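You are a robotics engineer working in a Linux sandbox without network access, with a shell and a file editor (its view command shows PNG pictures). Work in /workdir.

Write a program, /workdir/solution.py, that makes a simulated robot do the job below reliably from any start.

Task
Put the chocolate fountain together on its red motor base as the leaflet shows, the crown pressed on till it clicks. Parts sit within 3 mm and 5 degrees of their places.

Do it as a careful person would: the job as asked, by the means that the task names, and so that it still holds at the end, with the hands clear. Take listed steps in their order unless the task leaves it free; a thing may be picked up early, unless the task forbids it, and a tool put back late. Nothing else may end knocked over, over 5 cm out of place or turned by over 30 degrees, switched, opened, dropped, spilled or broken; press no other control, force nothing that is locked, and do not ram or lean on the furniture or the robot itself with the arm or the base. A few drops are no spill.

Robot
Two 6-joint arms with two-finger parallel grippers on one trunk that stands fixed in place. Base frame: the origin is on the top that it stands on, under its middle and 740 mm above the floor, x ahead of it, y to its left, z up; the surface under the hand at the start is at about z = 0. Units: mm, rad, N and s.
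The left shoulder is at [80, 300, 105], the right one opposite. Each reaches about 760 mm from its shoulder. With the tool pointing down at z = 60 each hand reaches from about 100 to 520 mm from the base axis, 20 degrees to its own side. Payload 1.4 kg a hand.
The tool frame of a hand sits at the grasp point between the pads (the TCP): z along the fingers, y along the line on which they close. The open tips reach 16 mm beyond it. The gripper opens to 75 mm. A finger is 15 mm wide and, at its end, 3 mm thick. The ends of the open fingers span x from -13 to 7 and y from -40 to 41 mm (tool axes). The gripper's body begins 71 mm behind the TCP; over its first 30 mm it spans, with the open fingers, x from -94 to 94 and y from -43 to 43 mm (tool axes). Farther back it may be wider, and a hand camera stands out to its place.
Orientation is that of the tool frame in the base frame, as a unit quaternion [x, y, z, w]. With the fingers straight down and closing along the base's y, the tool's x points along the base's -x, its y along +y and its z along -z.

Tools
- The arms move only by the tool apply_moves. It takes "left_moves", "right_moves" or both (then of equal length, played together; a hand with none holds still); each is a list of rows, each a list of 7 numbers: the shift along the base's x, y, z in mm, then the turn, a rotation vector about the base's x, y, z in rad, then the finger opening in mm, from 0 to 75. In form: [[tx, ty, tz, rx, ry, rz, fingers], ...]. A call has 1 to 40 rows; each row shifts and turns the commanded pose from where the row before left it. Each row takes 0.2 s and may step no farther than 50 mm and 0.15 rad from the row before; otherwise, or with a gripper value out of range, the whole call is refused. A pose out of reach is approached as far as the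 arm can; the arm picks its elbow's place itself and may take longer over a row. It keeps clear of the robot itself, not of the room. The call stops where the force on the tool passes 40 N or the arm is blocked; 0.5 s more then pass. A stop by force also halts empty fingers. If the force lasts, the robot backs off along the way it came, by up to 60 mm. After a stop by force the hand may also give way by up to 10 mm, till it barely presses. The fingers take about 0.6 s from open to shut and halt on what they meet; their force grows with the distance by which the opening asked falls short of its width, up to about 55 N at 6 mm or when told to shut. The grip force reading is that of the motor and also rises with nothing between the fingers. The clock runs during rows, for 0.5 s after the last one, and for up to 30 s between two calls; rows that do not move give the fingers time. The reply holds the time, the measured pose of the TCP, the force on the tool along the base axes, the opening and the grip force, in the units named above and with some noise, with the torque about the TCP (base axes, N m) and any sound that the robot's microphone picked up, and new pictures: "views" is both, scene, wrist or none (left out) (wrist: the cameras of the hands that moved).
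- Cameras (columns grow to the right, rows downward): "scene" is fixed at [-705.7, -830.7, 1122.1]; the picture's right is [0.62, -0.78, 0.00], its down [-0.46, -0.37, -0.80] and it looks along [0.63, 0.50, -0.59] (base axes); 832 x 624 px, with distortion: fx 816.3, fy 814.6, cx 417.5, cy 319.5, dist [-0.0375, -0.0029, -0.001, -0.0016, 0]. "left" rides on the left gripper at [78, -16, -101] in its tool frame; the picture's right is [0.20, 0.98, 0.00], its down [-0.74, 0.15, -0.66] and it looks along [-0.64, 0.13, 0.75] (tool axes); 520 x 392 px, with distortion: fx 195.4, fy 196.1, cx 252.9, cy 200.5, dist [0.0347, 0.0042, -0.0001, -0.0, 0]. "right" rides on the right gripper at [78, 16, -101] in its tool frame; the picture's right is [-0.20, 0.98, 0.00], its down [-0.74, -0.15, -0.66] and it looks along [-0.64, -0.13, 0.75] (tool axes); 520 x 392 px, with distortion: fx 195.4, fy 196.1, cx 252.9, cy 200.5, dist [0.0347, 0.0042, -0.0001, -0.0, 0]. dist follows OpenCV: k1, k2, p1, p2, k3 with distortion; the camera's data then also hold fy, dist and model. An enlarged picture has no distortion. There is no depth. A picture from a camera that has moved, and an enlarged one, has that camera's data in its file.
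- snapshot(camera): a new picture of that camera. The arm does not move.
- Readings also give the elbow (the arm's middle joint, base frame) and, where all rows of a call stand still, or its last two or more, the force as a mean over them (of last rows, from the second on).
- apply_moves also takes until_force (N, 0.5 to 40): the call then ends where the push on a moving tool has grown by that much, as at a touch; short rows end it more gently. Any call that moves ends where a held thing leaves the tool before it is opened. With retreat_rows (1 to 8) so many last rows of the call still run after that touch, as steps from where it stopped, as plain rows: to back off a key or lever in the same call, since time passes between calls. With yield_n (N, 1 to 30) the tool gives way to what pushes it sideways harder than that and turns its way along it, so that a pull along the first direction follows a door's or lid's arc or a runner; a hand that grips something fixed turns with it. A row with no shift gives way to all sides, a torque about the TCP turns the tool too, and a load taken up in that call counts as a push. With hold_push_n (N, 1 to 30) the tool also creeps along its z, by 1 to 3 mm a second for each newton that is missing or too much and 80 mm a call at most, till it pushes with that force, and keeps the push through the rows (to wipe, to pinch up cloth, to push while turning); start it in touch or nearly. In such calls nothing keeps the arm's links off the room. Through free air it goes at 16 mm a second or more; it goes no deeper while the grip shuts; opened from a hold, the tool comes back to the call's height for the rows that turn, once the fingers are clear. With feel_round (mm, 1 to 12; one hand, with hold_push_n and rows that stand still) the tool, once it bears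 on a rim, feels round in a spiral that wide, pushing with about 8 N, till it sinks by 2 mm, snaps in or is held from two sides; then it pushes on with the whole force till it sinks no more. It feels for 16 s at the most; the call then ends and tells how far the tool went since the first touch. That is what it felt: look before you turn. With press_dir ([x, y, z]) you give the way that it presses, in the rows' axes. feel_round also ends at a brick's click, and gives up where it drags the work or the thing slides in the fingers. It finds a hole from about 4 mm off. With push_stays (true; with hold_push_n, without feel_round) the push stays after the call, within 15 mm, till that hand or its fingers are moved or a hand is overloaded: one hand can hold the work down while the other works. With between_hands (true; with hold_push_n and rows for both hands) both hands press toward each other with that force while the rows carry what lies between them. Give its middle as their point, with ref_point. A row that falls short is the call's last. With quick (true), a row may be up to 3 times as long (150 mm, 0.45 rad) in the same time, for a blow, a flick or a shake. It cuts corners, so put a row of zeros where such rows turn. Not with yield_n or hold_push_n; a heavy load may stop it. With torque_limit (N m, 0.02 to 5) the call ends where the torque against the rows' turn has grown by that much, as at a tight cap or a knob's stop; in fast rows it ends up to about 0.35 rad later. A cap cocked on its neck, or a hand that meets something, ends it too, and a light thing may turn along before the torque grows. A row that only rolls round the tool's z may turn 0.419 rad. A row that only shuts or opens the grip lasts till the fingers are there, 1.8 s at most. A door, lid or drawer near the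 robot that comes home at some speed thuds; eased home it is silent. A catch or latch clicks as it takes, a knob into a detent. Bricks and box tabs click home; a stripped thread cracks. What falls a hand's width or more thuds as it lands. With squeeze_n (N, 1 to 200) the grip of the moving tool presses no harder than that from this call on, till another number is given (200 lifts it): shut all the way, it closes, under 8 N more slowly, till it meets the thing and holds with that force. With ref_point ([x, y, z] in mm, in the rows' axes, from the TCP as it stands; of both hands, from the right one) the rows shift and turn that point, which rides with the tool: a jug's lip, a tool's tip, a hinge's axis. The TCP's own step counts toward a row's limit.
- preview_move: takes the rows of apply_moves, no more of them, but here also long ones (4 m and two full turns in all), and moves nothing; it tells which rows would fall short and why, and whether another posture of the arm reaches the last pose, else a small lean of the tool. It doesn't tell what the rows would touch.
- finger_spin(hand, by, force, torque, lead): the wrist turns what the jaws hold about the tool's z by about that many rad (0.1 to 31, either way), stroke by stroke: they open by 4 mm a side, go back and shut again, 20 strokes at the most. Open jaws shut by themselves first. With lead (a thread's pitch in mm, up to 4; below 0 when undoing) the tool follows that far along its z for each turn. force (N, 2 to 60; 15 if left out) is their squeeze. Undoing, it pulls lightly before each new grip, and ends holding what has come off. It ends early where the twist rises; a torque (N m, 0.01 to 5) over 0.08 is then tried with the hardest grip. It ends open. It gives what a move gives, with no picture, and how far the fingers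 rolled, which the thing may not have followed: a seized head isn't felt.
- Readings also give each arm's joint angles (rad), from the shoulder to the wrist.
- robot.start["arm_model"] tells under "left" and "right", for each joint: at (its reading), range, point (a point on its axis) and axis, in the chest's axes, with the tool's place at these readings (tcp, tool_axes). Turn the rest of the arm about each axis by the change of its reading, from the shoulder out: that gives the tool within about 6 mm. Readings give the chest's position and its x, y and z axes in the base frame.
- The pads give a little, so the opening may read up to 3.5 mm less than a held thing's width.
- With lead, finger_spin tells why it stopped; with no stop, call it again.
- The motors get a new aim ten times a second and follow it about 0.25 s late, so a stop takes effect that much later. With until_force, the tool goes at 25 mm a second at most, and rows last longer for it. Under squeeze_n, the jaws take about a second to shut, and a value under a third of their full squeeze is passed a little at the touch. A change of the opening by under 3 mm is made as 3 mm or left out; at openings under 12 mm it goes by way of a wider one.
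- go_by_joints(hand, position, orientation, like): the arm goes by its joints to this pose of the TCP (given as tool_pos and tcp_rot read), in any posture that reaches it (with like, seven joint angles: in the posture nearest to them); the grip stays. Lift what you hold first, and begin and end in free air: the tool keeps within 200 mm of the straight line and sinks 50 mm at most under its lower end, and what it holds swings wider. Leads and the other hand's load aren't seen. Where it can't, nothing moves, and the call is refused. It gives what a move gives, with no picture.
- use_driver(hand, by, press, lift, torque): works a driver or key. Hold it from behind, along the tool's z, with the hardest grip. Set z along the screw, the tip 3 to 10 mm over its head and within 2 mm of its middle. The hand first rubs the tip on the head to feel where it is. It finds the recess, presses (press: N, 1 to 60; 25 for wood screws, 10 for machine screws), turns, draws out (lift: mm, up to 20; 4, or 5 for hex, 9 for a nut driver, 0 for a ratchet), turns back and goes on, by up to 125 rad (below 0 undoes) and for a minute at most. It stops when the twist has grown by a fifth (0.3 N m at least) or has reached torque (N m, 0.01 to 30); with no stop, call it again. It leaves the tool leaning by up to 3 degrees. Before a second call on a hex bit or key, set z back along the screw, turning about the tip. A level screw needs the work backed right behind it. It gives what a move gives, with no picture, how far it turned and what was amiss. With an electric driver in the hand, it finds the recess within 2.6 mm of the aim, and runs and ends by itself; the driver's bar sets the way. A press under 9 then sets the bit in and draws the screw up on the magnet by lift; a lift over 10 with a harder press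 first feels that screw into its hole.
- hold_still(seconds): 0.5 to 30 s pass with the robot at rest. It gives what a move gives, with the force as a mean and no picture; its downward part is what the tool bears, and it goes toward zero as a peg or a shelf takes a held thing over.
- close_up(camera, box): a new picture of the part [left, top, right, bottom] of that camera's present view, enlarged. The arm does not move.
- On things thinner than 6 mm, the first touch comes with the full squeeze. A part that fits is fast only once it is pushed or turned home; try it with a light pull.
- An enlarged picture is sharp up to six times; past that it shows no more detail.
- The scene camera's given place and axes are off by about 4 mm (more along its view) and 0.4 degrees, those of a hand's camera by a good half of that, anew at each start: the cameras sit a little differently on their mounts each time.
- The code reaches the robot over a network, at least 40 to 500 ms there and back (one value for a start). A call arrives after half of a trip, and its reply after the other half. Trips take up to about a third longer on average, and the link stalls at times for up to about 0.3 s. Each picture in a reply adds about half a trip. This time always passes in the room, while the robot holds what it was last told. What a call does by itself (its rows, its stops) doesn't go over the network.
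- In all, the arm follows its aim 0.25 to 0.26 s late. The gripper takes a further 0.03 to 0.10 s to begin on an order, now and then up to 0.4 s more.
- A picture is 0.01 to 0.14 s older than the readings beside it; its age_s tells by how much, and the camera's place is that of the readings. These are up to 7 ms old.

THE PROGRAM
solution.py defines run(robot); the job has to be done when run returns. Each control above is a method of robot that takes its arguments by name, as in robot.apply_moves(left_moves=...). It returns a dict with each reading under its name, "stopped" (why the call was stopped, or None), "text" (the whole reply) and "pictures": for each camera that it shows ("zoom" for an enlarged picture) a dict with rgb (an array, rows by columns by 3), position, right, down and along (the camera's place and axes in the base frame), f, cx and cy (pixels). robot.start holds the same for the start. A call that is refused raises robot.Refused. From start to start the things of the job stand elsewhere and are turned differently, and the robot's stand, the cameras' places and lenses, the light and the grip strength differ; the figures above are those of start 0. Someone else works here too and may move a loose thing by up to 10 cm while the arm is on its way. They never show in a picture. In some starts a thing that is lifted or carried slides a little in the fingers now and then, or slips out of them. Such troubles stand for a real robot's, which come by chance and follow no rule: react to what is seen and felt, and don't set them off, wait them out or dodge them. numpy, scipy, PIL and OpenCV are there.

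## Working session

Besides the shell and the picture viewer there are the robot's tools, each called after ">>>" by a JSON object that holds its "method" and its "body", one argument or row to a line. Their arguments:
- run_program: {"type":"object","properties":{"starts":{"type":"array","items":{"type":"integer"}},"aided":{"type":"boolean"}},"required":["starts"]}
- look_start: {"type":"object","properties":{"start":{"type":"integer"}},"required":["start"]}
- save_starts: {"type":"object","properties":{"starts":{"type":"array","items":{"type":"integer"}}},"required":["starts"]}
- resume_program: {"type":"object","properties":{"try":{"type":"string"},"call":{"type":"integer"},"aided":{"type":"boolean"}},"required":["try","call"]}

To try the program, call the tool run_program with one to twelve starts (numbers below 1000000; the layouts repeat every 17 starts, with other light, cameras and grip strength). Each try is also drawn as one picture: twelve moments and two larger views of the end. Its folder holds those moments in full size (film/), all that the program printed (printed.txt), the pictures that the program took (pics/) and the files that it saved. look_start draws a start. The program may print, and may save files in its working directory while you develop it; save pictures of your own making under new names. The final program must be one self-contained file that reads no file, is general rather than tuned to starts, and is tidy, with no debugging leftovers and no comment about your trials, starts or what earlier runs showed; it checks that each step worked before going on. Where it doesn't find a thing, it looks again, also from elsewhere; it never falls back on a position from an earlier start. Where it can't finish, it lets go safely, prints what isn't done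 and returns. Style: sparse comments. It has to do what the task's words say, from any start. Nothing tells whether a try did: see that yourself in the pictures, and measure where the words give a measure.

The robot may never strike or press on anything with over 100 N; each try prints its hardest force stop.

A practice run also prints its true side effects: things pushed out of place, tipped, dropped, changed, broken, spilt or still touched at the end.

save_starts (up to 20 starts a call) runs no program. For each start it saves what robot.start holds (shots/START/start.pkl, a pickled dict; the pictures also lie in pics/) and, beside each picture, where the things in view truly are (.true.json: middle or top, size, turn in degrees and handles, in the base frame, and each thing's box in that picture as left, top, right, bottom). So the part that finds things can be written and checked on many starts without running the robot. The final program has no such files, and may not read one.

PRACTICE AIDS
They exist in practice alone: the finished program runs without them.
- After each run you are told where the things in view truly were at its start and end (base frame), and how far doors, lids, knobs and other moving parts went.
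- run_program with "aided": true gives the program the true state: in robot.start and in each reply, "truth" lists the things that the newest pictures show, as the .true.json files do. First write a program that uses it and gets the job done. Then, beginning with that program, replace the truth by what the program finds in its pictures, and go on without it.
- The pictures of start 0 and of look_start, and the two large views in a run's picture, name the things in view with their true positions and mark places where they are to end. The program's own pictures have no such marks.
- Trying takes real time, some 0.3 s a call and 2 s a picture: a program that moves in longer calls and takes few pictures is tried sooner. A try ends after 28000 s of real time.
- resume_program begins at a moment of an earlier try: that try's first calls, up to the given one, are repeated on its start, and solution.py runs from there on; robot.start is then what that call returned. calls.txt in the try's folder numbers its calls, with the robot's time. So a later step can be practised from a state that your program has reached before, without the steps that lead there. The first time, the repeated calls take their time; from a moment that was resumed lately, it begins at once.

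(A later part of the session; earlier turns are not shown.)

>>> {"method": "run_program", "body": {
  "starts": [109,110,111,112,113,114,115,116,117,118,119,120]
}}

```text
start 109: the program ran to its end; ended at 818 s after 555 calls; force stops 0; side effects: none; picture: runs/055_start109/film.png
truly, at the start (base frame, mm): fountain motor base middle [320.0, -100.0, 51.0], turned -92.0 degrees; fountain basin middle [220.0, 108.0, 19.0], turned 25.0 degrees; fountain tower middle [302.0, -410.0, 77.0], turned -2.0 degrees; large fountain tier middle [377.0, -266.0, 17.0], turned 7.0 degrees; medium fountain tier middle [216.0, -299.0, 17.0], turned -5.0 degrees; small fountain tier middle [561.0, -336.0, 17.0], turned -58.0 degrees; fountain auger middle [455.0, 131.0, 11.0], turned 1.0 degrees; fountain crown middle [467.0, -135.0, 10.0], turned 13.0 degrees; filter grid middle [285.0, -566.0, 50.0], turned -90.0 degrees; black filter foam middle [425.0, -585.0, 45.0], turned -90.0 degrees; chocolate fountain leaflet middle [618.0, -23.0, 133.0], turned -87.0 degrees; drip stand middle [285.0, -615.0, 13.0], turned -90.0 degrees; blue filter foam middle [425.0, -675.0, 45.0], turned -90.0 degrees
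truly, at the end (base frame, mm): fountain motor base middle [320.0, -100.0, 51.0], turned -92.0 degrees; fountain basin middle [320.0, -99.0, 85.0], turned -5.0 degrees; fountain tower middle [320.0, -99.0, 146.0], turned 68.0 degrees; large fountain tier middle [321.0, -99.0, 130.0], turned -3.0 degrees; medium fountain tier middle [321.0, -99.0, 162.0], turned -1.0 degrees; small fountain tier middle [320.0, -99.0, 192.0], turned -18.0 degrees; fountain auger middle [319.0, -99.0, 168.0], turned -54.0 degrees; fountain crown middle [320.0, -99.0, 224.0], turned -27.0 degrees; filter grid middle [285.0, -566.0, 50.0], turned -90.0 degrees; filter grid middle [285.0, -611.0, 50.0], turned -90.0 degrees; drip stand middle [285.0, -615.0, 13.0], turned -90.0 degrees; black filter foam middle [425.0, -585.0, 45.0], turned -90.0 degrees; filter impeller middle [285.0, -659.0, 27.0], turned -90.0 degrees; blue filter foam middle [425.0, -675.0, 45.0], turned -90.0 degrees; carbon cartridge middle [425.0, -760.0, 45.0], turned -90.0 degrees
The fountain is put together and its crown has clicked.

start 110: the program ran to its end; ended at 883 s after 563 calls; force stops 0; side effects: none; picture: runs/055_start110/film.png
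truly, at the start (base frame, mm): fountain motor base middle [379.0, 229.0, 51.0], turned -86.0 degrees; fountain basin middle [278.0, 442.0, 19.0], turned -151.0 degrees; fountain tower middle [206.0, 162.0, 77.0], turned 111.0 degrees; large fountain tier middle [181.0, 22.0, 17.0], turned -34.0 degrees; medium fountain tier middle [129.0, -151.0, 17.0], turned 90.0 degrees; small fountain tier middle [359.0, -43.0, 17.0], turned -21.0 degrees; fountain auger middle [448.0, 413.0, 11.0], turned -6.0 degrees; fountain crown middle [390.0, -187.0, 10.0], turned 118.0 degrees; black filter foam middle [425.0, -285.0, 45.0], turned -90.0 degrees; blue filter foam middle [425.0, -375.0, 45.0], turned -90.0 degrees; filter grid middle [285.0, -311.0, 50.0], turned -90.0 degrees; filter grid middle [285.0, -266.0, 50.0], turned -90.0 degrees; filter impeller middle [285.0, -359.0, 27.0], turned -90.0 degrees; drip stand middle [285.0, -315.0, 13.0], turned -90.0 degrees; carbon cartridge middle [425.0, -460.0, 45.0], turned -90.0 degrees; chocolate fountain leaflet middle [632.0, 166.0, 133.0], turned -89.0 degrees
truly, at the end (base frame, mm): fountain motor base middle [379.0, 229.0, 51.0], turned -86.0 degrees; fountain basin middle [379.0, 229.0, 85.0], turned 152.0 degrees; fountain tower middle [379.0, 229.0, 146.0], turned 122.0 degrees; large fountain tier middle [380.0, 229.0, 130.0], turned 3.0 degrees; medium fountain tier middle [379.0, 229.0, 162.0], turned 163.0 degrees; small fountain tier middle [379.0, 229.0, 192.0], turned 20.0 degrees; fountain auger middle [379.0, 230.0, 168.0], turned 6.0 degrees; fountain crown middle [379.0, 229.0, 224.0], turned 167.0 degrees; filter case middle [285.0, -540.0, 60.0], turned -90.0 degrees; filter impeller middle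 [285.0, -359.0, 27.0], turned -90.0 degrees; filter grid middle [285.0, -311.0, 50.0], turned -90.0 degrees; carbon cartridge middle [425.0, -460.0, 45.0], turned -90.0 degrees; filter grid middle [285.0, -266.0, 50.0], turned -90.0 degrees; blue filter foam middle [425.0, -375.0, 45.0], turned -90.0 degrees; drip stand middle [285.0, -315.0, 13.0], turned -90.0 degrees; black filter foam middle [425.0, -285.0, 45.0], turned -90.0 degrees
The fountain is put together and its crown has clicked.

start 111: the program ran to its end; ended at 854 s after 540 calls; force stops 0; side effects: none; picture: runs/055_start111/film.png
truly, at the start (base frame, mm): fountain motor base middle [289.0, 127.0, 51.0], turned 166.0 degrees; fountain basin middle [249.0, 360.0, 19.0], turned 79.0 degrees; fountain tower middle [121.0, 86.0, 77.0], turned 8.0 degrees; large fountain tier middle [140.0, -55.0, 17.0], turned 100.0 degrees; medium fountain tier middle [198.0, -225.0, 17.0], turned 111.0 degrees; small fountain tier middle [348.0, -170.0, 17.0], turned -166.0 degrees; fountain auger middle [413.0, 319.0, 11.0], turned -4.0 degrees; fountain crown middle [372.0, -308.0, 10.0], turned -169.0 degrees; black filter foam middle [375.0, -385.0, 45.0], turned -90.0 degrees; filter grid middle [235.0, -366.0, 50.0], turned -90.0 degrees; blue filter foam middle [375.0, -475.0, 45.0], turned -90.0 degrees; filter grid middle [235.0, -411.0, 50.0], turned -90.0 degrees; drip stand middle [235.0, -415.0, 13.0], turned -90.0 degrees; chocolate fountain leaflet middle [567.0, 121.0, 133.0], turned -92.0 degrees; filter impeller middle [235.0, -459.0, 27.0], turned -90.0 degrees; carbon cartridge middle [375.0, -560.0, 45.0], turned -90.0 degrees
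truly, at the end (base frame, mm): fountain motor base middle [289.0, 127.0, 51.0], turned 166.0 degrees; fountain basin middle [290.0, 127.0, 85.0], turned -1.0 degrees; fountain tower middle [290.0, 128.0, 146.0], turned -13.0 degrees; large fountain tier middle [289.0, 128.0, 130.0], turned 164.0 degrees; medium fountain tier middle [290.0, 127.0, 162.0], turned 145.0 degrees; small fountain tier middle [290.0, 129.0, 192.0], turned -146.0 degrees; fountain auger middle [289.0, 127.0, 168.0], turned -23.0 degrees; fountain crown middle [290.0, 128.0, 224.0], turned -70.0 degrees; filter grid middle [235.0, -411.0, 50.0], turned -90.0 degrees; filter grid middle [235.0, -366.0, 50.0], turned -90.0 degrees; filter impeller middle [235.0, -459.0, 27.0], turned -90.0 degrees; blue filter foam middle [375.0, -475.0, 45.0], turned -90.0 degrees; black filter foam middle [375.0, -385.0, 45.0], turned -90.0 degrees; drip stand middle [235.0, -415.0, 13.0], turned -90.0 degrees; carbon cartridge middle [375.0, -560.0, 45.0], turned -90.0 degrees; filter case middle [235.0, -640.0, 60.0], turned -90.0 degrees
The fountain is put together and its crown has clicked.

start 112: the program ran to its end; ended at 711 s after 519 calls; force stops 0; side effects: none; picture: runs/055_start112/film.png
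truly, at the start (base frame, mm): fountain motor base middle [209.0, 227.0, 51.0], turned -77.0 degrees; fountain basin middle [243.0, 477.0, 19.0], turned -93.0 degrees; fountain tower middle [175.0, -124.0, 77.0], turned -3.0 degrees; large fountain tier middle [428.0, 160.0, 17.0], turned 7.0 degrees; medium fountain tier middle [292.0, -92.0, 17.0], turned 94.0 degrees; small fountain tier middle [478.0, -29.0, 17.0], turned 109.0 degrees; fountain auger middle [392.0, 364.0, 11.0], turned -2.0 degrees; fountain crown middle [438.0, -179.0, 10.0], turned 62.0 degrees; black filter foam middle [425.0, -285.0, 45.0], turned -90.0 degrees; blue filter foam middle [425.0, -375.0, 45.0], turned -90.0 degrees; filter grid middle [285.0, -311.0, 50.0], turned -90.0 degrees; filter grid middle [285.0, -266.0, 50.0], turned -90.0 degrees; filter impeller middle [285.0, -359.0, 27.0], turned -90.0 degrees; drip stand middle [285.0, -315.0, 13.0], turned -90.0 degrees; carbon cartridge middle [425.0, -460.0, 45.0], turned -90.0 degrees; chocolate fountain leaflet middle [636.0, 291.0, 133.0], turned -89.0 degrees
truly, at the end (base frame, mm): fountain motor base middle [209.0, 227.0, 51.0], turned -77.0 degrees; fountain basin middle [209.0, 227.0, 85.0], turned -134.0 degrees; fountain tower middle [209.0, 227.0, 146.0], turned 67.0 degrees; large fountain tier middle [210.0, 226.0, 130.0], turned -23.0 degrees; medium fountain tier middle [209.0, 226.0, 162.0], turned 135.0 degrees; small fountain tier middle [209.0, 227.0, 192.0], turned 121.0 degrees; fountain auger middle [210.0, 227.0, 168.0], turned 88.0 degrees; fountain crown middle [209.0, 227.0, 224.0], turned 95.0 degrees; filter impeller middle [285.0, -359.0, 27.0], turned -90.0 degrees; filter grid middle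 [285.0, -311.0, 50.0], turned -90.0 degrees; filter case middle [285.0, -540.0, 60.0], turned -90.0 degrees; carbon cartridge middle [425.0, -460.0, 45.0], turned -90.0 degrees; filter grid middle [285.0, -266.0, 50.0], turned -90.0 degrees; blue filter foam middle [425.0, -375.0, 45.0], turned -90.0 degrees; drip stand middle [285.0, -315.0, 13.0], turned -90.0 degrees; black filter foam middle [425.0, -285.0, 45.0], turned -90.0 degrees
The fountain is put together and its crown has clicked.

start 113: the program ran to its end; ended at 1373 s after 884 calls; force stops 0; side effects: none; picture: runs/055_start113/film.png
truly, at the start (base frame, mm): fountain motor base middle [229.0, 237.0, 51.0], turned -37.0 degrees; fountain basin middle [157.0, 478.0, 19.0], turned -122.0 degrees; fountain tower middle [417.0, 96.0, 77.0], turned -101.0 degrees; large fountain tier middle [249.0, 49.0, 17.0], turned -93.0 degrees; medium fountain tier middle [436.0, -14.0, 17.0], turned 64.0 degrees; small fountain tier middle [561.0, -205.0, 17.0], turned 123.0 degrees; fountain auger middle [374.0, 497.0, 11.0], turned 20.0 degrees; fountain crown middle [407.0, 190.0, 10.0], turned -117.0 degrees; black filter foam middle [425.0, -285.0, 45.0], turned -90.0 degrees; blue filter foam middle [425.0, -375.0, 45.0], turned -90.0 degrees; filter grid middle [285.0, -311.0, 50.0], turned -90.0 degrees; filter grid middle [285.0, -266.0, 50.0], turned -90.0 degrees; filter impeller middle [285.0, -359.0, 27.0], turned -90.0 degrees; drip stand middle [285.0, -315.0, 13.0], turned -90.0 degrees; carbon cartridge middle [425.0, -460.0, 45.0], turned -90.0 degrees; chocolate fountain leaflet middle [633.0, 234.0, 133.0], turned -89.0 degrees
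truly, at the end (base frame, mm): fountain motor base middle [229.0, 237.0, 51.0], turned -37.0 degrees; fountain basin middle [228.0, 237.0, 85.0], turned -112.0 degrees; fountain tower middle [228.0, 237.0, 146.0], turned -81.0 degrees; large fountain tier middle [228.0, 236.0, 130.0], turned -93.0 degrees; medium fountain tier middle [228.0, 237.0, 162.0], turned 84.0 degrees; small fountain tier middle [228.0, 237.0, 192.0], turned -177.0 degrees; fountain auger middle [229.0, 236.0, 168.0], turned 88.0 degrees; fountain crown middle [228.0, 237.0, 224.0], turned -167.0 degrees; filter impeller middle [285.0, -359.0, 27.0], turned -90.0 degrees; filter grid middle [285.0, -311.0, 50.0], turned -90.0 degrees; filter case middle [285.0, -540.0, 60.0], turned -90.0 degrees; carbon cartridge middle [425.0, -460.0, 45.0], turned -90.0 degrees; filter grid middle [285.0, -266.0, 50.0], turned -90.0 degrees; blue filter foam middle [425.0, -375.0, 45.0], turned -90.0 degrees; drip stand middle [285.0, -315.0, 13.0], turned -90.0 degrees; black filter foam middle [425.0, -285.0, 45.0], turned -90.0 degrees
The fountain is put together and its crown has clicked.

start 114: the program ran to its end; ended at 675 s after 384 calls; force stops 0; side effects: none; picture: runs/055_start114/film.png
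truly, at the start (base frame, mm): fountain motor base middle [320.0, 123.0, 51.0], turned 3.0 degrees; fountain basin middle [215.0, 364.0, 19.0], turned -97.0 degrees; fountain tower middle [393.0, -181.0, 77.0], turned 27.0 degrees; large fountain tier middle [157.0, 29.0, 17.0], turned -83.0 degrees; medium fountain tier middle [92.0, -132.0, 17.0], turned -128.0 degrees; small fountain tier middle [327.0, -91.0, 17.0], turned 86.0 degrees; fountain auger middle [459.0, 350.0, 11.0], turned -25.0 degrees; fountain crown middle [430.0, -42.0, 10.0], turned 27.0 degrees; black filter foam middle [425.0, -385.0, 45.0], turned -90.0 degrees; filter grid middle [285.0, -366.0, 50.0], turned -90.0 degrees; filter grid middle [285.0, -411.0, 50.0], turned -90.0 degrees; drip stand middle [285.0, -415.0, 13.0], turned -90.0 degrees; blue filter foam middle [425.0, -475.0, 45.0], turned -90.0 degrees; filter impeller middle [285.0, -459.0, 27.0], turned -90.0 degrees; chocolate fountain leaflet middle [635.0, 175.0, 133.0], turned -87.0 degrees; carbon cartridge middle [425.0, -560.0, 45.0], turned -90.0 degrees
truly, at the end (base frame, mm): fountain motor base middle [320.0, 123.0, 51.0], turned 3.0 degrees; fountain basin middle [319.0, 123.0, 85.0], turned 160.0 degrees; fountain tower middle [320.0, 123.0, 146.0], turned 68.0 degrees; large fountain tier middle [320.0, 124.0, 130.0], turned -73.0 degrees; medium fountain tier middle [319.0, 123.0, 162.0], turned -68.0 degrees; small fountain tier middle [320.0, 123.0, 192.0], turned 97.0 degrees; fountain auger middle [459.0, 350.0, 11.0], turned -25.0 degrees; fountain crown middle [430.0, -42.0, 10.0], turned 27.0 degrees; filter grid middle [285.0, -411.0, 50.0], turned -90.0 degrees; filter grid middle [285.0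, -366.0, 50.0], turned -90.0 degrees; filter impeller middle [285.0, -459.0, 27.0], turned -90.0 degrees; drip stand middle [285.0, -415.0, 13.0], turned -90.0 degrees; blue filter foam middle [425.0, -475.0, 45.0], turned -90.0 degrees; black filter foam middle [425.0, -385.0, 45.0], turned -90.0 degrees; carbon cartridge middle [425.0, -560.0, 45.0], turned -90.0 degrees; filter case middle [285.0, -640.0, 60.0], turned -90.0 degrees
Stopped, because no hand can get at the auger. Not put on: auger, crown.

start 115: the program ran to its end; ended at 813 s after 530 calls; force stops 0; side effects: none; picture: runs/055_start115/film.png
truly, at the start (base frame, mm): fountain motor base middle [327.0, -187.0, 51.0], turned -89.0 degrees; fountain basin middle [221.0, 128.0, 19.0], turned 169.0 degrees; fountain tower middle [202.0, -37.0, 77.0], turned 54.0 degrees; large fountain tier middle [60.0, -134.0, 17.0], turned -8.0 degrees; medium fountain tier middle [219.0, -345.0, 17.0], turned -177.0 degrees; small fountain tier middle [398.0, -359.0, 17.0], turned -19.0 degrees; fountain auger middle [393.0, 111.0, 11.0], turned -4.0 degrees; fountain crown middle [291.0, -469.0, 10.0], turned -148.0 degrees; black filter foam middle [325.0, -535.0, 45.0], turned -90.0 degrees; chocolate fountain leaflet middle [533.0, -55.0, 133.0], turned -90.0 degrees; filter grid middle [185.0, -516.0, 50.0], turned -90.0 degrees; blue filter foam middle [325.0, -625.0, 45.0], turned -90.0 degrees; filter grid middle [185.0, -561.0, 50.0], turned -90.0 degrees; drip stand middle [185.0, -565.0, 13.0], turned -90.0 degrees; filter impeller middle [185.0, -609.0, 27.0], turned -90.0 degrees; carbon cartridge middle [325.0, -710.0, 45.0], turned -90.0 degrees
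truly, at the end (base frame, mm): fountain motor base middle [327.0, -187.0, 51.0], turned -89.0 degrees; fountain basin middle [327.0, -187.0, 85.0], turned 128.0 degrees; fountain tower middle [327.0, -188.0, 146.0], turned 10.0 degrees; large fountain tier middle [328.0, -187.0, 130.0], turned -12.0 degrees; medium fountain tier middle [327.0, -187.0, 162.0], turned 134.0 degrees; small fountain tier middle [328.0, -187.0, 192.0], turned 1.0 degrees; fountain auger middle [326.0, -188.0, 168.0], turned -50.0 degrees; fountain crown middle [291.0, -469.0, 10.0], turned -148.0 degrees; filter grid middle [185.0, -516.0, 50.0], turned -90.0 degrees; black filter foam middle [325.0, -535.0, 45.0], turned -90.0 degrees; filter grid middle [185.0, -561.0, 50.0], turned -90.0 degrees; blue filter foam middle [325.0, -625.0, 45.0], turned -90.0 degrees; filter impeller middle [185.0, -609.0, 27.0], turned -90.0 degrees; drip stand middle [185.0, -565.0, 13.0], turned -90.0 degrees; carbon cartridge middle [325.0, -710.0, 45.0], turned -90.0 degrees; filter case middle [185.0, -790.0, 60.0], turned -90.0 degrees
Stopped, because no hand can get at the crown. Not put on: crown.

start 116: the program ran to its end; ended at 808 s after 559 calls; force stops 0; side effects: none; picture: runs/055_start116/film.png
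truly, at the start (base frame, mm): fountain motor base middle [239.0, 235.0, 51.0], turned -157.0 degrees; fountain basin middle [196.0, 520.0, 19.0], turned -5.0 degrees; fountain tower middle [455.0, 302.0, 77.0], turned -162.0 degrees; large fountain tier middle [182.0, 18.0, 17.0], turned -27.0 degrees; medium fountain tier middle [431.0, 54.0, 17.0], turned -161.0 degrees; small fountain tier middle [384.0, -72.0, 17.0], turned -80.0 degrees; fountain auger middle [360.0, 516.0, 11.0], turned 3.0 degrees; fountain crown middle [502.0, -72.0, 10.0], turned -101.0 degrees; black filter foam middle [425.0, -285.0, 45.0], turned -90.0 degrees; blue filter foam middle [425.0, -375.0, 45.0], turned -90.0 degrees; filter grid middle [285.0, -311.0, 50.0], turned -90.0 degrees; filter grid middle [285.0, -266.0, 50.0], turned -90.0 degrees; filter impeller middle [285.0, -359.0, 27.0], turned -90.0 degrees; drip stand middle [285.0, -315.0, 13.0], turned -90.0 degrees; carbon cartridge middle [425.0, -460.0, 45.0], turned -90.0 degrees; chocolate fountain leaflet middle [625.0, 193.0, 133.0], turned -90.0 degrees
truly, at the end (base frame, mm): fountain motor base middle [239.0, 235.0, 51.0], turned -157.0 degrees; fountain basin middle [239.0, 235.0, 85.0], turned -55.0 degrees; fountain tower middle [240.0, 235.0, 146.0], turned -133.0 degrees; large fountain tier middle [241.0, 235.0, 130.0], turned 25.0 degrees; medium fountain tier middle [240.0, 235.0, 162.0], turned -161.0 degrees; small fountain tier middle [239.0, 235.0, 192.0], turned -50.0 degrees; fountain auger middle [240.0, 235.0, 168.0], turned 84.0 degrees; fountain crown middle [240.0, 235.0, 224.0], turned -81.0 degrees; filter case middle [285.0, -540.0, 60.0], turned -90.0 degrees; filter grid middle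 [285.0, -311.0, 50.0], turned -90.0 degrees; carbon cartridge middle [425.0, -460.0, 45.0], turned -90.0 degrees; blue filter foam middle [425.0, -375.0, 45.0], turned -90.0 degrees; filter grid middle [285.0, -266.0, 50.0], turned -90.0 degrees; drip stand middle [285.0, -315.0, 13.0], turned -90.0 degrees; black filter foam middle [425.0, -285.0, 45.0], turned -90.0 degrees; filter lid middle [425.0, -655.0, 28.0], turned -90.0 degrees
The fountain is put together and its crown has clicked.

start 117: the program ran to its end; ended at 903 s after 543 calls; force stops 0; side effects: none; picture: runs/055_start117/film.png
truly, at the start (base frame, mm): fountain motor base middle [328.0, 142.0, 51.0], turned -76.0 degrees; fountain basin middle [277.0, 362.0, 19.0], turned 103.0 degrees; fountain tower middle [442.0, 3.0, 77.0], turned -48.0 degrees; large fountain tier middle [154.0, -14.0, 17.0], turned 88.0 degrees; medium fountain tier middle [251.0, -170.0, 17.0], turned 167.0 degrees; small fountain tier middle [462.0, -131.0, 17.0], turned -113.0 degrees; fountain auger middle [482.0, 209.0, 11.0], turned -9.0 degrees; fountain crown middle [257.0, -276.0, 10.0], turned -83.0 degrees; black filter foam middle [425.0, -385.0, 45.0], turned -90.0 degrees; filter grid middle [285.0, -366.0, 50.0], turned -90.0 degrees; filter grid middle [285.0, -411.0, 50.0], turned -90.0 degrees; drip stand middle [285.0, -415.0, 13.0], turned -90.0 degrees; blue filter foam middle [425.0, -475.0, 45.0], turned -90.0 degrees; filter impeller middle [285.0, -459.0, 27.0], turned -90.0 degrees; carbon cartridge middle [425.0, -560.0, 45.0], turned -90.0 degrees; chocolate fountain leaflet middle [631.0, 95.0, 133.0], turned -88.0 degrees
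truly, at the end (base frame, mm): fountain motor base middle [328.0, 142.0, 51.0], turned -76.0 degrees; fountain basin middle [328.0, 142.0, 85.0], turned 33.0 degrees; fountain tower middle [329.0, 142.0, 146.0], turned 47.0 degrees; large fountain tier middle [329.0, 141.0, 130.0], turned 128.0 degrees; medium fountain tier middle [329.0, 141.0, 162.0], turned -154.0 degrees; small fountain tier middle [328.0, 141.0, 192.0], turned -93.0 degrees; fountain auger middle [328.0, 142.0, 168.0], turned -15.0 degrees; fountain crown middle [329.0, 142.0, 224.0], turned -43.0 degrees; filter grid middle [285.0, -411.0, 50.0], turned -90.0 degrees; filter grid middle [285.0, -366.0, 50.0], turned -90.0 degrees; filter impeller middle [285.0, -459.0, 27.0], turned -90.0 degrees; drip stand middle [285.0, -415.0, 13.0], turned -90.0 degrees; blue filter foam middle [425.0, -475.0, 45.0], turned -90.0 degrees; black filter foam middle [425.0, -385.0, 45.0], turned -90.0 degrees; carbon cartridge middle [425.0, -560.0, 45.0], turned -90.0 degrees; filter case middle [285.0, -640.0, 60.0], turned -90.0 degrees
The fountain is put together and its crown has clicked.

start 118: the program ran to its end; ended at 900 s after 504 calls; force stops 0; side effects: none; picture: runs/055_start118/film.png
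truly, at the start (base frame, mm): fountain motor base middle [231.0, -104.0, 51.0], turned 81.0 degrees; fountain basin middle [168.0, 133.0, 19.0], turned -74.0 degrees; fountain tower middle [370.0, -102.0, 77.0], turned -176.0 degrees; large fountain tier middle [196.0, -287.0, 17.0], turned -104.0 degrees; medium fountain tier middle [436.0, -472.0, 17.0], turned 149.0 degrees; small fountain tier middle [349.0, -258.0, 17.0], turned -59.0 degrees; fountain auger middle [362.0, 125.0, 11.0], turned 3.0 degrees; fountain crown middle [242.0, -422.0, 10.0], turned -1.0 degrees; chocolate fountain leaflet middle [580.0, -129.0, 133.0], turned -92.0 degrees; black filter foam middle [375.0, -635.0, 45.0], turned -90.0 degrees; filter grid middle [235.0, -616.0, 50.0], turned -90.0 degrees; filter grid middle [235.0, -661.0, 50.0], turned -90.0 degrees; drip stand middle [235.0, -665.0, 13.0], turned -90.0 degrees; blue filter foam middle [375.0, -725.0, 45.0], turned -90.0 degrees
truly, at the end (base frame, mm): fountain motor base middle [231.0, -104.0, 51.0], turned 81.0 degrees; fountain basin middle [231.0, -105.0, 85.0], turned -104.0 degrees; fountain tower middle [230.0, -105.0, 146.0], turned -117.0 degrees; large fountain tier middle [229.0, -105.0, 130.0], turned -34.0 degrees; medium fountain tier middle [230.0, -104.0, 162.0], turned -134.0 degrees; small fountain tier middle [230.0, -104.0, 192.0], turned -49.0 degrees; fountain auger middle [231.0, -104.0, 168.0], turned -62.0 degrees; fountain crown middle [230.0, -105.0, 224.0], turned 39.0 degrees; filter grid middle [235.0, -616.0, 50.0], turned -90.0 degrees; filter grid middle [235.0, -661.0, 50.0], turned -90.0 degrees; black filter foam middle [375.0, -635.0, 45.0], turned -90.0 degrees; drip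 stand middle [235.0, -665.0, 13.0], turned -90.0 degrees; filter impeller middle [235.0, -709.0, 27.0], turned -90.0 degrees; blue filter foam middle [375.0, -725.0, 45.0], turned -90.0 degrees; carbon cartridge middle [375.0, -810.0, 45.0], turned -90.0 degrees
The fountain is put together and its crown has clicked.

start 119: the program ran to its end; ended at 820 s after 598 calls; force stops 0; side effects: none; picture: runs/055_start119/film.png
truly, at the start (base frame, mm): fountain motor base middle [421.0, 123.0, 51.0], turned 3.0 degrees; fountain basin middle [263.0, 355.0, 19.0], turned 56.0 degrees; fountain tower middle [249.0, 188.0, 77.0], turned 126.0 degrees; large fountain tier middle [222.0, -20.0, 17.0], turned 34.0 degrees; medium fountain tier middle [294.0, -258.0, 17.0], turned 140.0 degrees; small fountain tier middle [371.0, -41.0, 17.0], turned 116.0 degrees; fountain auger middle [477.0, 298.0, 11.0], turned 7.0 degrees; fountain crown middle [577.0, -210.0, 10.0], turned 4.0 degrees; black filter foam middle [425.0, -385.0, 45.0], turned -90.0 degrees; filter grid middle [285.0, -366.0, 50.0], turned -90.0 degrees; filter grid middle [285.0, -411.0, 50.0], turned -90.0 degrees; drip stand middle [285.0, -415.0, 13.0], turned -90.0 degrees; blue filter foam middle [425.0, -475.0, 45.0], turned -90.0 degrees; filter impeller middle [285.0, -459.0, 27.0], turned -90.0 degrees; chocolate fountain leaflet middle [624.0, 145.0, 133.0], turned -91.0 degrees; carbon cartridge middle [425.0, -560.0, 45.0], turned -90.0 degrees
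truly, at the end (base frame, mm): fountain motor base middle [421.0, 123.0, 51.0], turned 3.0 degrees; fountain basin middle [421.0, 124.0, 85.0], turned -4.0 degrees; fountain tower middle [421.0, 124.0, 146.0], turned 105.0 degrees; large fountain tier middle [422.0, 124.0, 130.0], turned 74.0 degrees; medium fountain tier middle [421.0, 124.0, 162.0], turned -169.0 degrees; small fountain tier middle [421.0, 124.0, 192.0], turned 116.0 degrees; fountain auger middle [421.0, 123.0, 168.0], turned -16.0 degrees; fountain crown middle [421.0, 124.0, 224.0], turned 33.0 degrees; filter grid middle [285.0, -411.0, 50.0], turned -90.0 degrees; filter grid middle [285.0, -366.0, 50.0], turned -90.0 degrees; drip stand middle [285.0, -415.0, 13.0], turned -90.0 degrees; blue filter foam middle [425.0, -475.0, 45.0], turned -90.0 degrees; black filter foam middle [425.0, -385.0, 45.0], turned -90.0 degrees; carbon cartridge middle [425.0, -560.0, 45.0], turned -90.0 degrees; filter case middle [285.0, -640.0, 60.0], turned -90.0 degrees; filter lid middle [425.0, -755.0, 28.0], turned -90.0 degrees
The fountain is put together and its crown has clicked.

start 120: the program ran to its end; ended at 770 s after 491 calls; force stops 0; side effects: none; picture: runs/055_start120/film.png
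truly, at the start (base frame, mm): fountain motor base middle [306.0, 423.0, 51.0], turned -97.0 degrees; fountain basin middle [188.0, 643.0, 19.0], turned 29.0 degrees; fountain tower middle [466.0, 373.0, 77.0], turned 22.0 degrees; large fountain tier middle [359.0, 217.0, 17.0], turned -101.0 degrees; medium fountain tier middle [90.0, 121.0, 17.0], turned -155.0 degrees; small fountain tier middle [338.0, 84.0, 17.0], turned 72.0 degrees; fountain auger middle [387.0, 683.0, 11.0], turned -36.0 degrees; fountain crown middle [464.0, 252.0, 10.0], turned 89.0 degrees; carbon cartridge middle [425.0, -260.0, 45.0], turned -90.0 degrees; blue filter foam middle [425.0, -175.0, 45.0], turned -90.0 degrees; filter case middle [285.0, -340.0, 60.0], turned -90.0 degrees; filter lid middle [425.0, -455.0, 28.0], turned -90.0 degrees; black filter foam middle [425.0, -85.0, 45.0], turned -90.0 degrees; filter grid middle [285.0, -111.0, 50.0], turned -90.0 degrees; aquarium filter leaflet middle [631.0, -340.0, 133.0], turned -90.0 degrees; drip stand middle [285.0, -115.0, 13.0], turned -90.0 degrees
truly, at the end (base frame, mm): fountain motor base middle [306.0, 423.0, 51.0], turned -97.0 degrees; fountain basin middle [306.0, 423.0, 85.0], turned -11.0 degrees; fountain tower middle [307.0, 424.0, 146.0], turned 52.0 degrees; large fountain tier middle [307.0, 424.0, 130.0], turned -67.0 degrees; medium fountain tier middle [306.0, 424.0, 162.0], turned -98.0 degrees; small fountain tier middle [307.0, 424.0, 192.0], turned 131.0 degrees; fountain auger middle [306.0, 422.0, 168.0], turned 40.0 degrees; fountain crown middle [307.0, 424.0, 224.0], turned 119.0 degrees; filter case middle [285.0, -340.0, 60.0], turned -90.0 degrees; filter lid middle [425.0, -455.0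, 28.0], turned -90.0 degrees; carbon cartridge middle [425.0, -260.0, 45.0], turned -90.0 degrees; filter impeller middle [285.0, -159.0, 27.0], turned -90.0 degrees; blue filter foam middle [425.0, -175.0, 45.0], turned -90.0 degrees; filter grid middle [285.0, -111.0, 50.0], turned -90.0 degrees; aquarium filter leaflet middle [631.0, -340.0, 133.0], turned -90.0 degrees
The fountain is put together and its crown has clicked.
```

```bash
cd /workdir; ls runs/055_start114 runs/055_start114/pics | head -30; tail -12 runs/055_start114/calls.txt | cut -c1-200; tail -12 runs/055_start115/calls.txt | cut -c1-200; cat dev/rp.py | head -50
```

```text
runs/055_start114:
calls.txt
film
film.png
pics
printed.txt
solution.py

runs/055_start114/pics:
000_left.json
000_left.png
000_right.json
000_right.png
000_scene.json
000_scene.png
006_zoom.json
006_zoom.png
009_left.json
009_left.png
010_zoom.json
010_zoom.png
014_left.json
014_left.png
017_left.json
017_left.png
021_right.json
021_right.png
022_zoom.json
022_zoom.png
025_right.json
373 653.9 s apply_moves
374 655.3 s apply_moves
375 657.5 s apply_moves
376 657.7 s close_up
377 658.3 s close_up
378 659.4 s close_up
379 659.8 s close_up
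380 660.2 s close_up
381 660.5 s close_up
382 667.4 s apply_moves
383 673.8 s apply_moves
384 675.2 s apply_moves
519 806.3 s close_up
520 806.9 s close_up
521 807.4 s close_up
522 808.0 s close_up
523 808.5 s close_up
524 809.1 s close_up
525 809.7 s close_up
526 810.2 s close_up
527 810.7 s close_up
528 811.3 s close_up
529 811.9 s close_up
530 812.6 s close_up
from fake import *
import glob,os
class End(Exception): pass
class Rep:
    def __init__(s,d):
        s.n=int(d.split('start')[1]);s.start=pickle.load(open('/workdir/shots/%d/start.pkl'%s.n,'rb'))
        fs=sorted(glob.glob(d+'/pics/*.json'),key=lambda f:int(f.split('/')[-1].split('_')[0]))[3:]
        s.fs=[f[:-5] for f in fs][:24];s.k=0
    def get(s,kind):
        if not s.fs or not s.fs[0].endswith(kind): raise End
        f=s.fs.pop(0);s.k+=1;j=json.load(open(f+'.json'));j['rgb']=np.array(Image.open(f+'.png').convert('RGB'));return {'pictures':{kind:j}}
    def snapshot(s,camera): return s.get(camera)
    def close_up(s,camera,box): return s.get('zoom')
def run(d):
    r=Rep(d);job=Job(r);T=truth_bodies(truth_of(r.n));log={n:[] for n in SHAPES};t0=time.time();false={n:0 for n in SHAPES}
    _id=job.identify
    def ident(part,views,clues,fallen):
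        b=_id(part,views,clues,fallen);t=T.get(part.name)
        ok=lambda x:t is not None and norm(x.middle-t.middle)<30 and x.axis@t.axis>.9
        log[part.name]=[r.k if b[0]>.2 else '-',max([sum(v) for x,v in clues if ok(x)],default=-9)];false[part.name]=max([false[part.name]]+[sum(v) for x,v in clues if not ok(x)]);return b
    job.identify=ident
    try: job.survey()
    except End: pass
    print(r.n,'pics',r.k,' '.join('%s@%s:%.2f%s%s'%(n[:3],*log[n],'/%.2f'%false[n] if false[n]>.05 else '',' WRONG' if p.guess and n in T and (norm(p.body.middle-T[n].middle)>15 or p.body.axis@T[n].axis<.9) else '') for n,p in job.parts.items()),'%.0fs'%(time.time()-t0),flush=True)
if __name__=='__main__':
    Arm.follow=nofollow
    for a in sys.argv[1:]: run(glob.glob('/workdir/runs/*'+a)[-1] if '_' in a else sorted(glob.glob('/workdir/runs/044_start'+a))[0])
```

View /workdir/runs/055_start115/film.png

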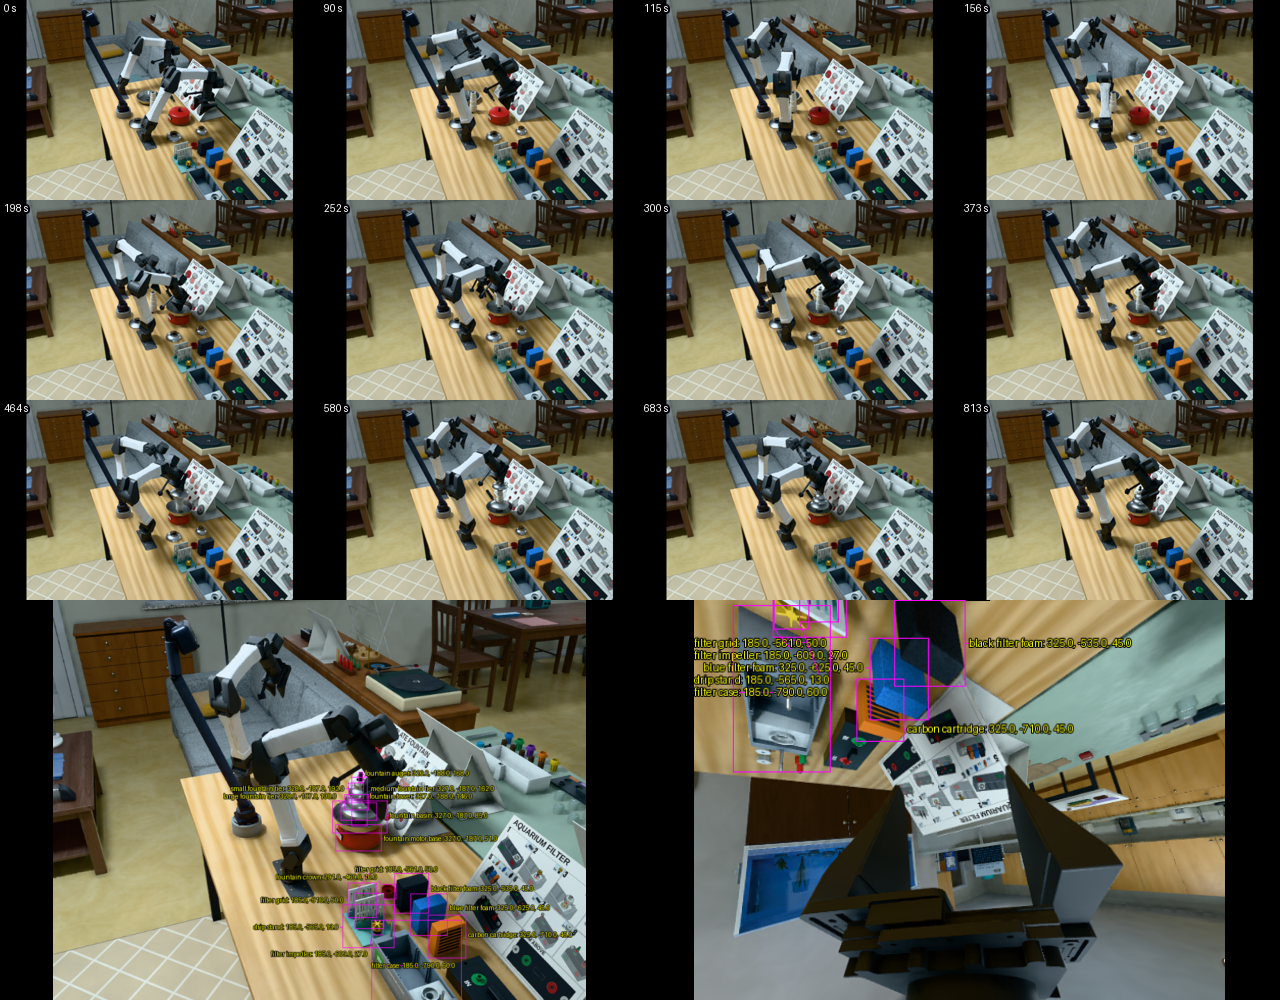

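>>> {"method": "save_starts", "body": {
  "starts": [114,115]
}}

```text
shots/114: start.pkl, pics/000_scene.true.json, pics/000_right.true.json, pics/000_left.true.json
shots/115: start.pkl, pics/000_scene.true.json, pics/000_right.true.json, pics/000_left.true.json
```

```bash
cd /workdir/dev; cat fake.py; cat dry.py; cat drys.py; ls ../shots | tr '\n' ' '; ls ../runs | grep -c . ; ls ../runs | awk -F_ '{print $1}' | sort | uniq -c | tail -14 | tr '\n' ' '
```

```text
from util import *
def clutter_from_truth(T):
    out=[]
    for t in T:
        if t['name'] in NAMES: continue
        c=np.array(t['centre']);s=np.array(t['size'])
        g=np.array(combinations(*[np.linspace(-v/2,v/2,int(v/12)+2) for v in s])).T
        if 'leaflet' in t['name']: g=g[g[:,1]+s[1]/2>=(g[:,2]+s[2]/2)*.55]
        out.append(g@about(UP,rad(t['yaw'])).T+c)
    return np.vstack(out)
def truth_of(st):
    T={}
    for f in __import__('glob').glob(f'/workdir/shots/{st%17}/pics/*.true.json'):
        d=json.load(open(f));d=d if isinstance(d,list) else d.get('things',d)
        for t in d: T[t['name']+str(t['centre'])]=t
    return list(T.values())
def init_truth(job,T):
    for n,b in truth_bodies(T).items():
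        if n=='basin': b.foot[2]=.9
        job.parts[n].put(b,G['Part'].LYING if n=='auger' else G['Part'].STANDING,1.5)
    job.clutter=clutter_from_truth(T)
class Fake:
    def __init__(s,st): s.start=pickle.load(open(f'/workdir/shots/{st}/start.pkl','rb'))
def nofollow(self,path,free=True): self.q=path[-1];self.command=self.q
if __name__=='__main__':
  Arm.follow=nofollow
  for st in range(17):
    job=Job(Fake(st));init_truth(job,truth_of(st));t0=time.time();out=[]
    try:
      for a in job.arms: job.park(a)
    except Trouble as e: out.append(str(e))
    for n,step in STEPS.items():
        part=job.parts[n]
        if not part.guess: out.append(n+':?');continue
        pl=job.plan(part)
        if pl:
            arm,tilt=pl;m1=job.best_grasp(arm,part.body,tilt,job.space(arm,[part]))[0];m2,R,line=job.best_placing(arm,held(n,tilt),job.space(arm,[part],job.stack[0].body.foot))
            out.append('%s:%s%d(%.1f,%.1f)'%(n,arm.side[0],np.degrees(tilt)+.5,m1,m2))
        else: out.append(n+':NONE')
        part.put(Body(n,job.parts[step.support].body.at(step.seat)),Part.STACKED,1)
    print(st,' '.join(out),'%.0fs'%(time.time()-t0))
from s5 import *
import traceback,os
def fingers(self,width,**k):
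    self.width=width;self.opening=width or self.grip.width-1
def dry(s):
    f='/workdir/shots/job%d.pkl'%s
    job,d=replay(s) if not os.path.exists(f) else (None,data(s))
    if job: pickle.dump((job.bare,job.seen,job.white),open(f,'wb'))
    job=Job(type('R',(),dict(start=d['start'])));job.bare,job.seen,job.white=pickle.load(open(f,'rb'))
    for n,b in truth_bodies(truth(d)).items(): 
        mode=os.environ.get('MODE','')
        if mode and n=='crown': b=Body(n,b.foot,-UP if mode=='inv' else polar(RNG.uniform(0,6.3)))
        if mode=='side' and n=='tower': b=Body(n,b.foot+77*UP-77*(a:=polar(RNG.uniform(0,6.3))),a)
        job.parts[n].lay(b,1.5)
    if os.environ.get('MODE')=='side':
        job.map_clutter();job.borders=ConvexHull(np.array([a.chain.foot for a in job.arms]+[x for p in job.known() for x in p.body.cloud(25)])[:,:2]).equations
        for n in ('tower','crown'): job.parts[n].lay([b for b in job.free_places(job.parts[n],2) if b.lying][0],1.5)
    job.map_clutter();job.out=[];return job
def patch():
    Arm.follow=nofollow;Arm.fingers=fingers;Arm.push=lambda self,*a: setattr(self,'heard','snap')
    Bench.look=lambda self,cam,*parts,**k:[True]*len(parts)
    Job.find=lambda *a,**k:True
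    Job.inspect=lambda *a:True
    Job.check_attitude=lambda *a:None
    def pg(self,arm,cams,gate,room): self.shift(arm,gate-7);return True
    Job.pass_gate=pg
    _take=Job.take
    def take(self,arm,part,grip):
        m=self.best_grasp(self.around(arm,part),part.body,grip)[0]
        self.out.append('%s:%s%.0f(%.1f)'%(part.name[:3],arm.side[0],np.degrees(np.arctan2(-grip.load.axis[0],-grip.load.axis[2])),m));_take(self,arm,part,grip)
    Job.take=take
    _watch=Job.watch
    def watch(self,w,p,t):
        c=_watch(self,w,p,t);v=t-c[0].aim().eye if c else None
        sc=self.settle(self.scene).sees(t+np.array([20*polar(a) for a in (0.,1.5,3.,4.5)])).mean()
        self.out[-1]+=('/r%.0f,%d,h%.0f,d%.0f'%(np.degrees(c[0].on.q[5]),norm(v),np.degrees(bearing(v)),-np.degrees(np.arcsin(unit(v)[2]))) if c else '/-')+('S' if sc>.7 else '');return c
    Job.watch=watch
    _sd=Job.set_down
    def sd(self,arm,body): self.out[-1]+='>';_sd(self,arm,body)
    Job.set_down=sd
    Job.note=lambda self,*a: self.out.append('[%s]'%a[1]) if '[%s]'%a[1] not in self.out else 0
if __name__=='__main__':
  jobs=[(int(s),dry(int(s))) for s in sys.argv[1:]];patch()
  for s,job in jobs:
    t0=time.time()
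    try:
        job.survey();job.rest()
        for n in STEPS: job.install(job.parts[n])
    except Exception as e:
        job.out.append(repr(e)+' '+'>'.join(f.name for f in traceback.extract_tb(e.__traceback__)[1:]))
    print(s,' '.join(job.out),'%.0fs'%(time.time()-t0),flush=True)
# dry run with random arm errors and random setbacks
from dryr import *
import collections
G={}
def chance(p): return G['r'].uniform()<p
def patch2():
    patch()
    def pg(self,arm,cams,gate,room):
        r=G['r'];self.shift(arm,gate+2.5,*r.normal(0,2,2))
        self.shift(arm,gate+2.5,*-self.split(arm,self.offset(arm.load)[1]),True)
        if self.setbacks<4 and chance(.2): raise Trouble('x')
        self.shift(arm,gate-7);return True
    Job.pass_gate=pg
    Job.check_load=lambda self,arm: chance(.7)
    def inspect(self,part,c):
        st=STEPS[part.name]
        if self.setbacks<3 and chance(.15):
            part.put(Body(part.name,G['r'].choice(st.rests[1:])*UP,UP+.08*polar(G['r'].uniform(0,6))),Part.ASKEW,1.5,self.parts[st.support]);return False
        part.put(Body(part.name,st.seat*UP),Part.SEATED,1.5,self.parts[st.support]);return True
    Job.inspect=inspect
    def fingers(self,width,**k):
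        self.width=width;self.opening=width or self.grip.width-1
        if self.load and width==0: pass
    Arm.fingers=fingers
    def weigh(self,arm):
        if arm.load: self.belief[arm.load.name][:]=G['r'].normal(0,1,6)*Part.HELD*1.5
    Job.weigh=weigh
    def note(self,*a):
        t=a[1]
        if str(t)!='x' and not isinstance(t,Lost): self.out.append('[%s @%s]'%(t,'>'.join(f.name for f in traceback.extract_tb(t.__traceback__)[1:])))
    Job.note=note
if __name__=='__main__':
  patch2()
  for k in map(int,sys.argv[1:]):
    job=dry(17+k%17);G['r']=r=np.random.default_rng(k)
    if k%2: shuffle(job,k)
    for a in job.arms:
        for key in ('offset','sag','mount'):
            s=job.belief.slots[a.side,key];job.belief.x[s]=r.normal(0,.9,6)*np.sqrt(np.diag(job.belief.P)[s])
    try:
        job.survey();job.rest()
        for n in STEPS: job.install(job.parts[n])
    except Exception as e:
        job.out.append('FAIL '+n+repr(e)[:50])
    bad=collections.Counter(o for o in job.out if '[' in o or '/-' in o or 'FAIL' in o)
    print(k,'ok' if not bad else ' '.join('%s x%d'%b for b in bad.items()),flush=True)
0 1 10 11 114 115 12 13 14 15 16 2 3 34 35 36 37 38 39 4 40 41 44 5 50 6 7 8 9 job17.pkl job18.pkl job19.pkl job20.pkl job21.pkl job22.pkl job23.pkl job24.pkl job25.pkl job26.pkl job27.pkl job28.pkl job29.pkl job30.pkl job31.pkl job32.pkl job33.pkl 177
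      4 041       1 042       1 043      10 044       8 046       8 047       6 048       1 049       8 050      12 051       8 052       2 053      12 054      12 055 
```

>>> {"method": "save_starts", "body": {
  "starts": [97,98,99,100,101,102,103,104,105,106,107,108,109,110,111,112,113,116,117,118]
}}

```text
shots/97: start.pkl, pics/000_scene.true.json, pics/000_right.true.json, pics/000_left.true.json
shots/98: start.pkl, pics/000_scene.true.json, pics/000_right.true.json, pics/000_left.true.json
shots/99: start.pkl, pics/000_scene.true.json, pics/000_right.true.json, pics/000_left.true.json
shots/100: start.pkl, pics/000_scene.true.json, pics/000_right.true.json, pics/000_left.true.json
shots/101: start.pkl, pics/000_scene.true.json, pics/000_right.true.json, pics/000_left.true.json
shots/102: start.pkl, pics/000_scene.true.json, pics/000_right.true.json, pics/000_left.true.json
shots/103: start.pkl, pics/000_scene.true.json, pics/000_right.true.json, pics/000_left.true.json
shots/104: start.pkl, pics/000_scene.true.json, pics/000_right.true.json, pics/000_left.true.json
shots/105: start.pkl, pics/000_scene.true.json, pics/000_right.true.json, pics/000_left.true.json
shots/106: start.pkl, pics/000_scene.true.json, pics/000_right.true.json, pics/000_left.true.json
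shots/107: start.pkl, pics/000_scene.true.json, pics/000_right.true.json, pics/000_left.true.json
shots/108: start.pkl, pics/000_scene.true.json, pics/000_right.true.json, pics/000_left.true.json
shots/109: start.pkl, pics/000_scene.true.json, pics/000_right.true.json, pics/000_left.true.json
shots/110: start.pkl, pics/000_scene.true.json, pics/000_right.true.json, pics/000_left.true.json
shots/111: start.pkl, pics/000_scene.true.json, pics/000_right.true.json, pics/000_left.true.json
shots/112: start.pkl, pics/000_scene.true.json, pics/000_right.true.json, pics/000_left.true.json
shots/113: start.pkl, pics/000_scene.true.json, pics/000_right.true.json, pics/000_left.true.json
shots/116: start.pkl, pics/000_scene.true.json, pics/000_right.true.json, pics/000_left.true.json
shots/117: start.pkl, pics/000_scene.true.json, pics/000_right.true.json, pics/000_left.true.json
shots/118: start.pkl, pics/000_scene.true.json, pics/000_right.true.json, pics/000_left.true.json
```

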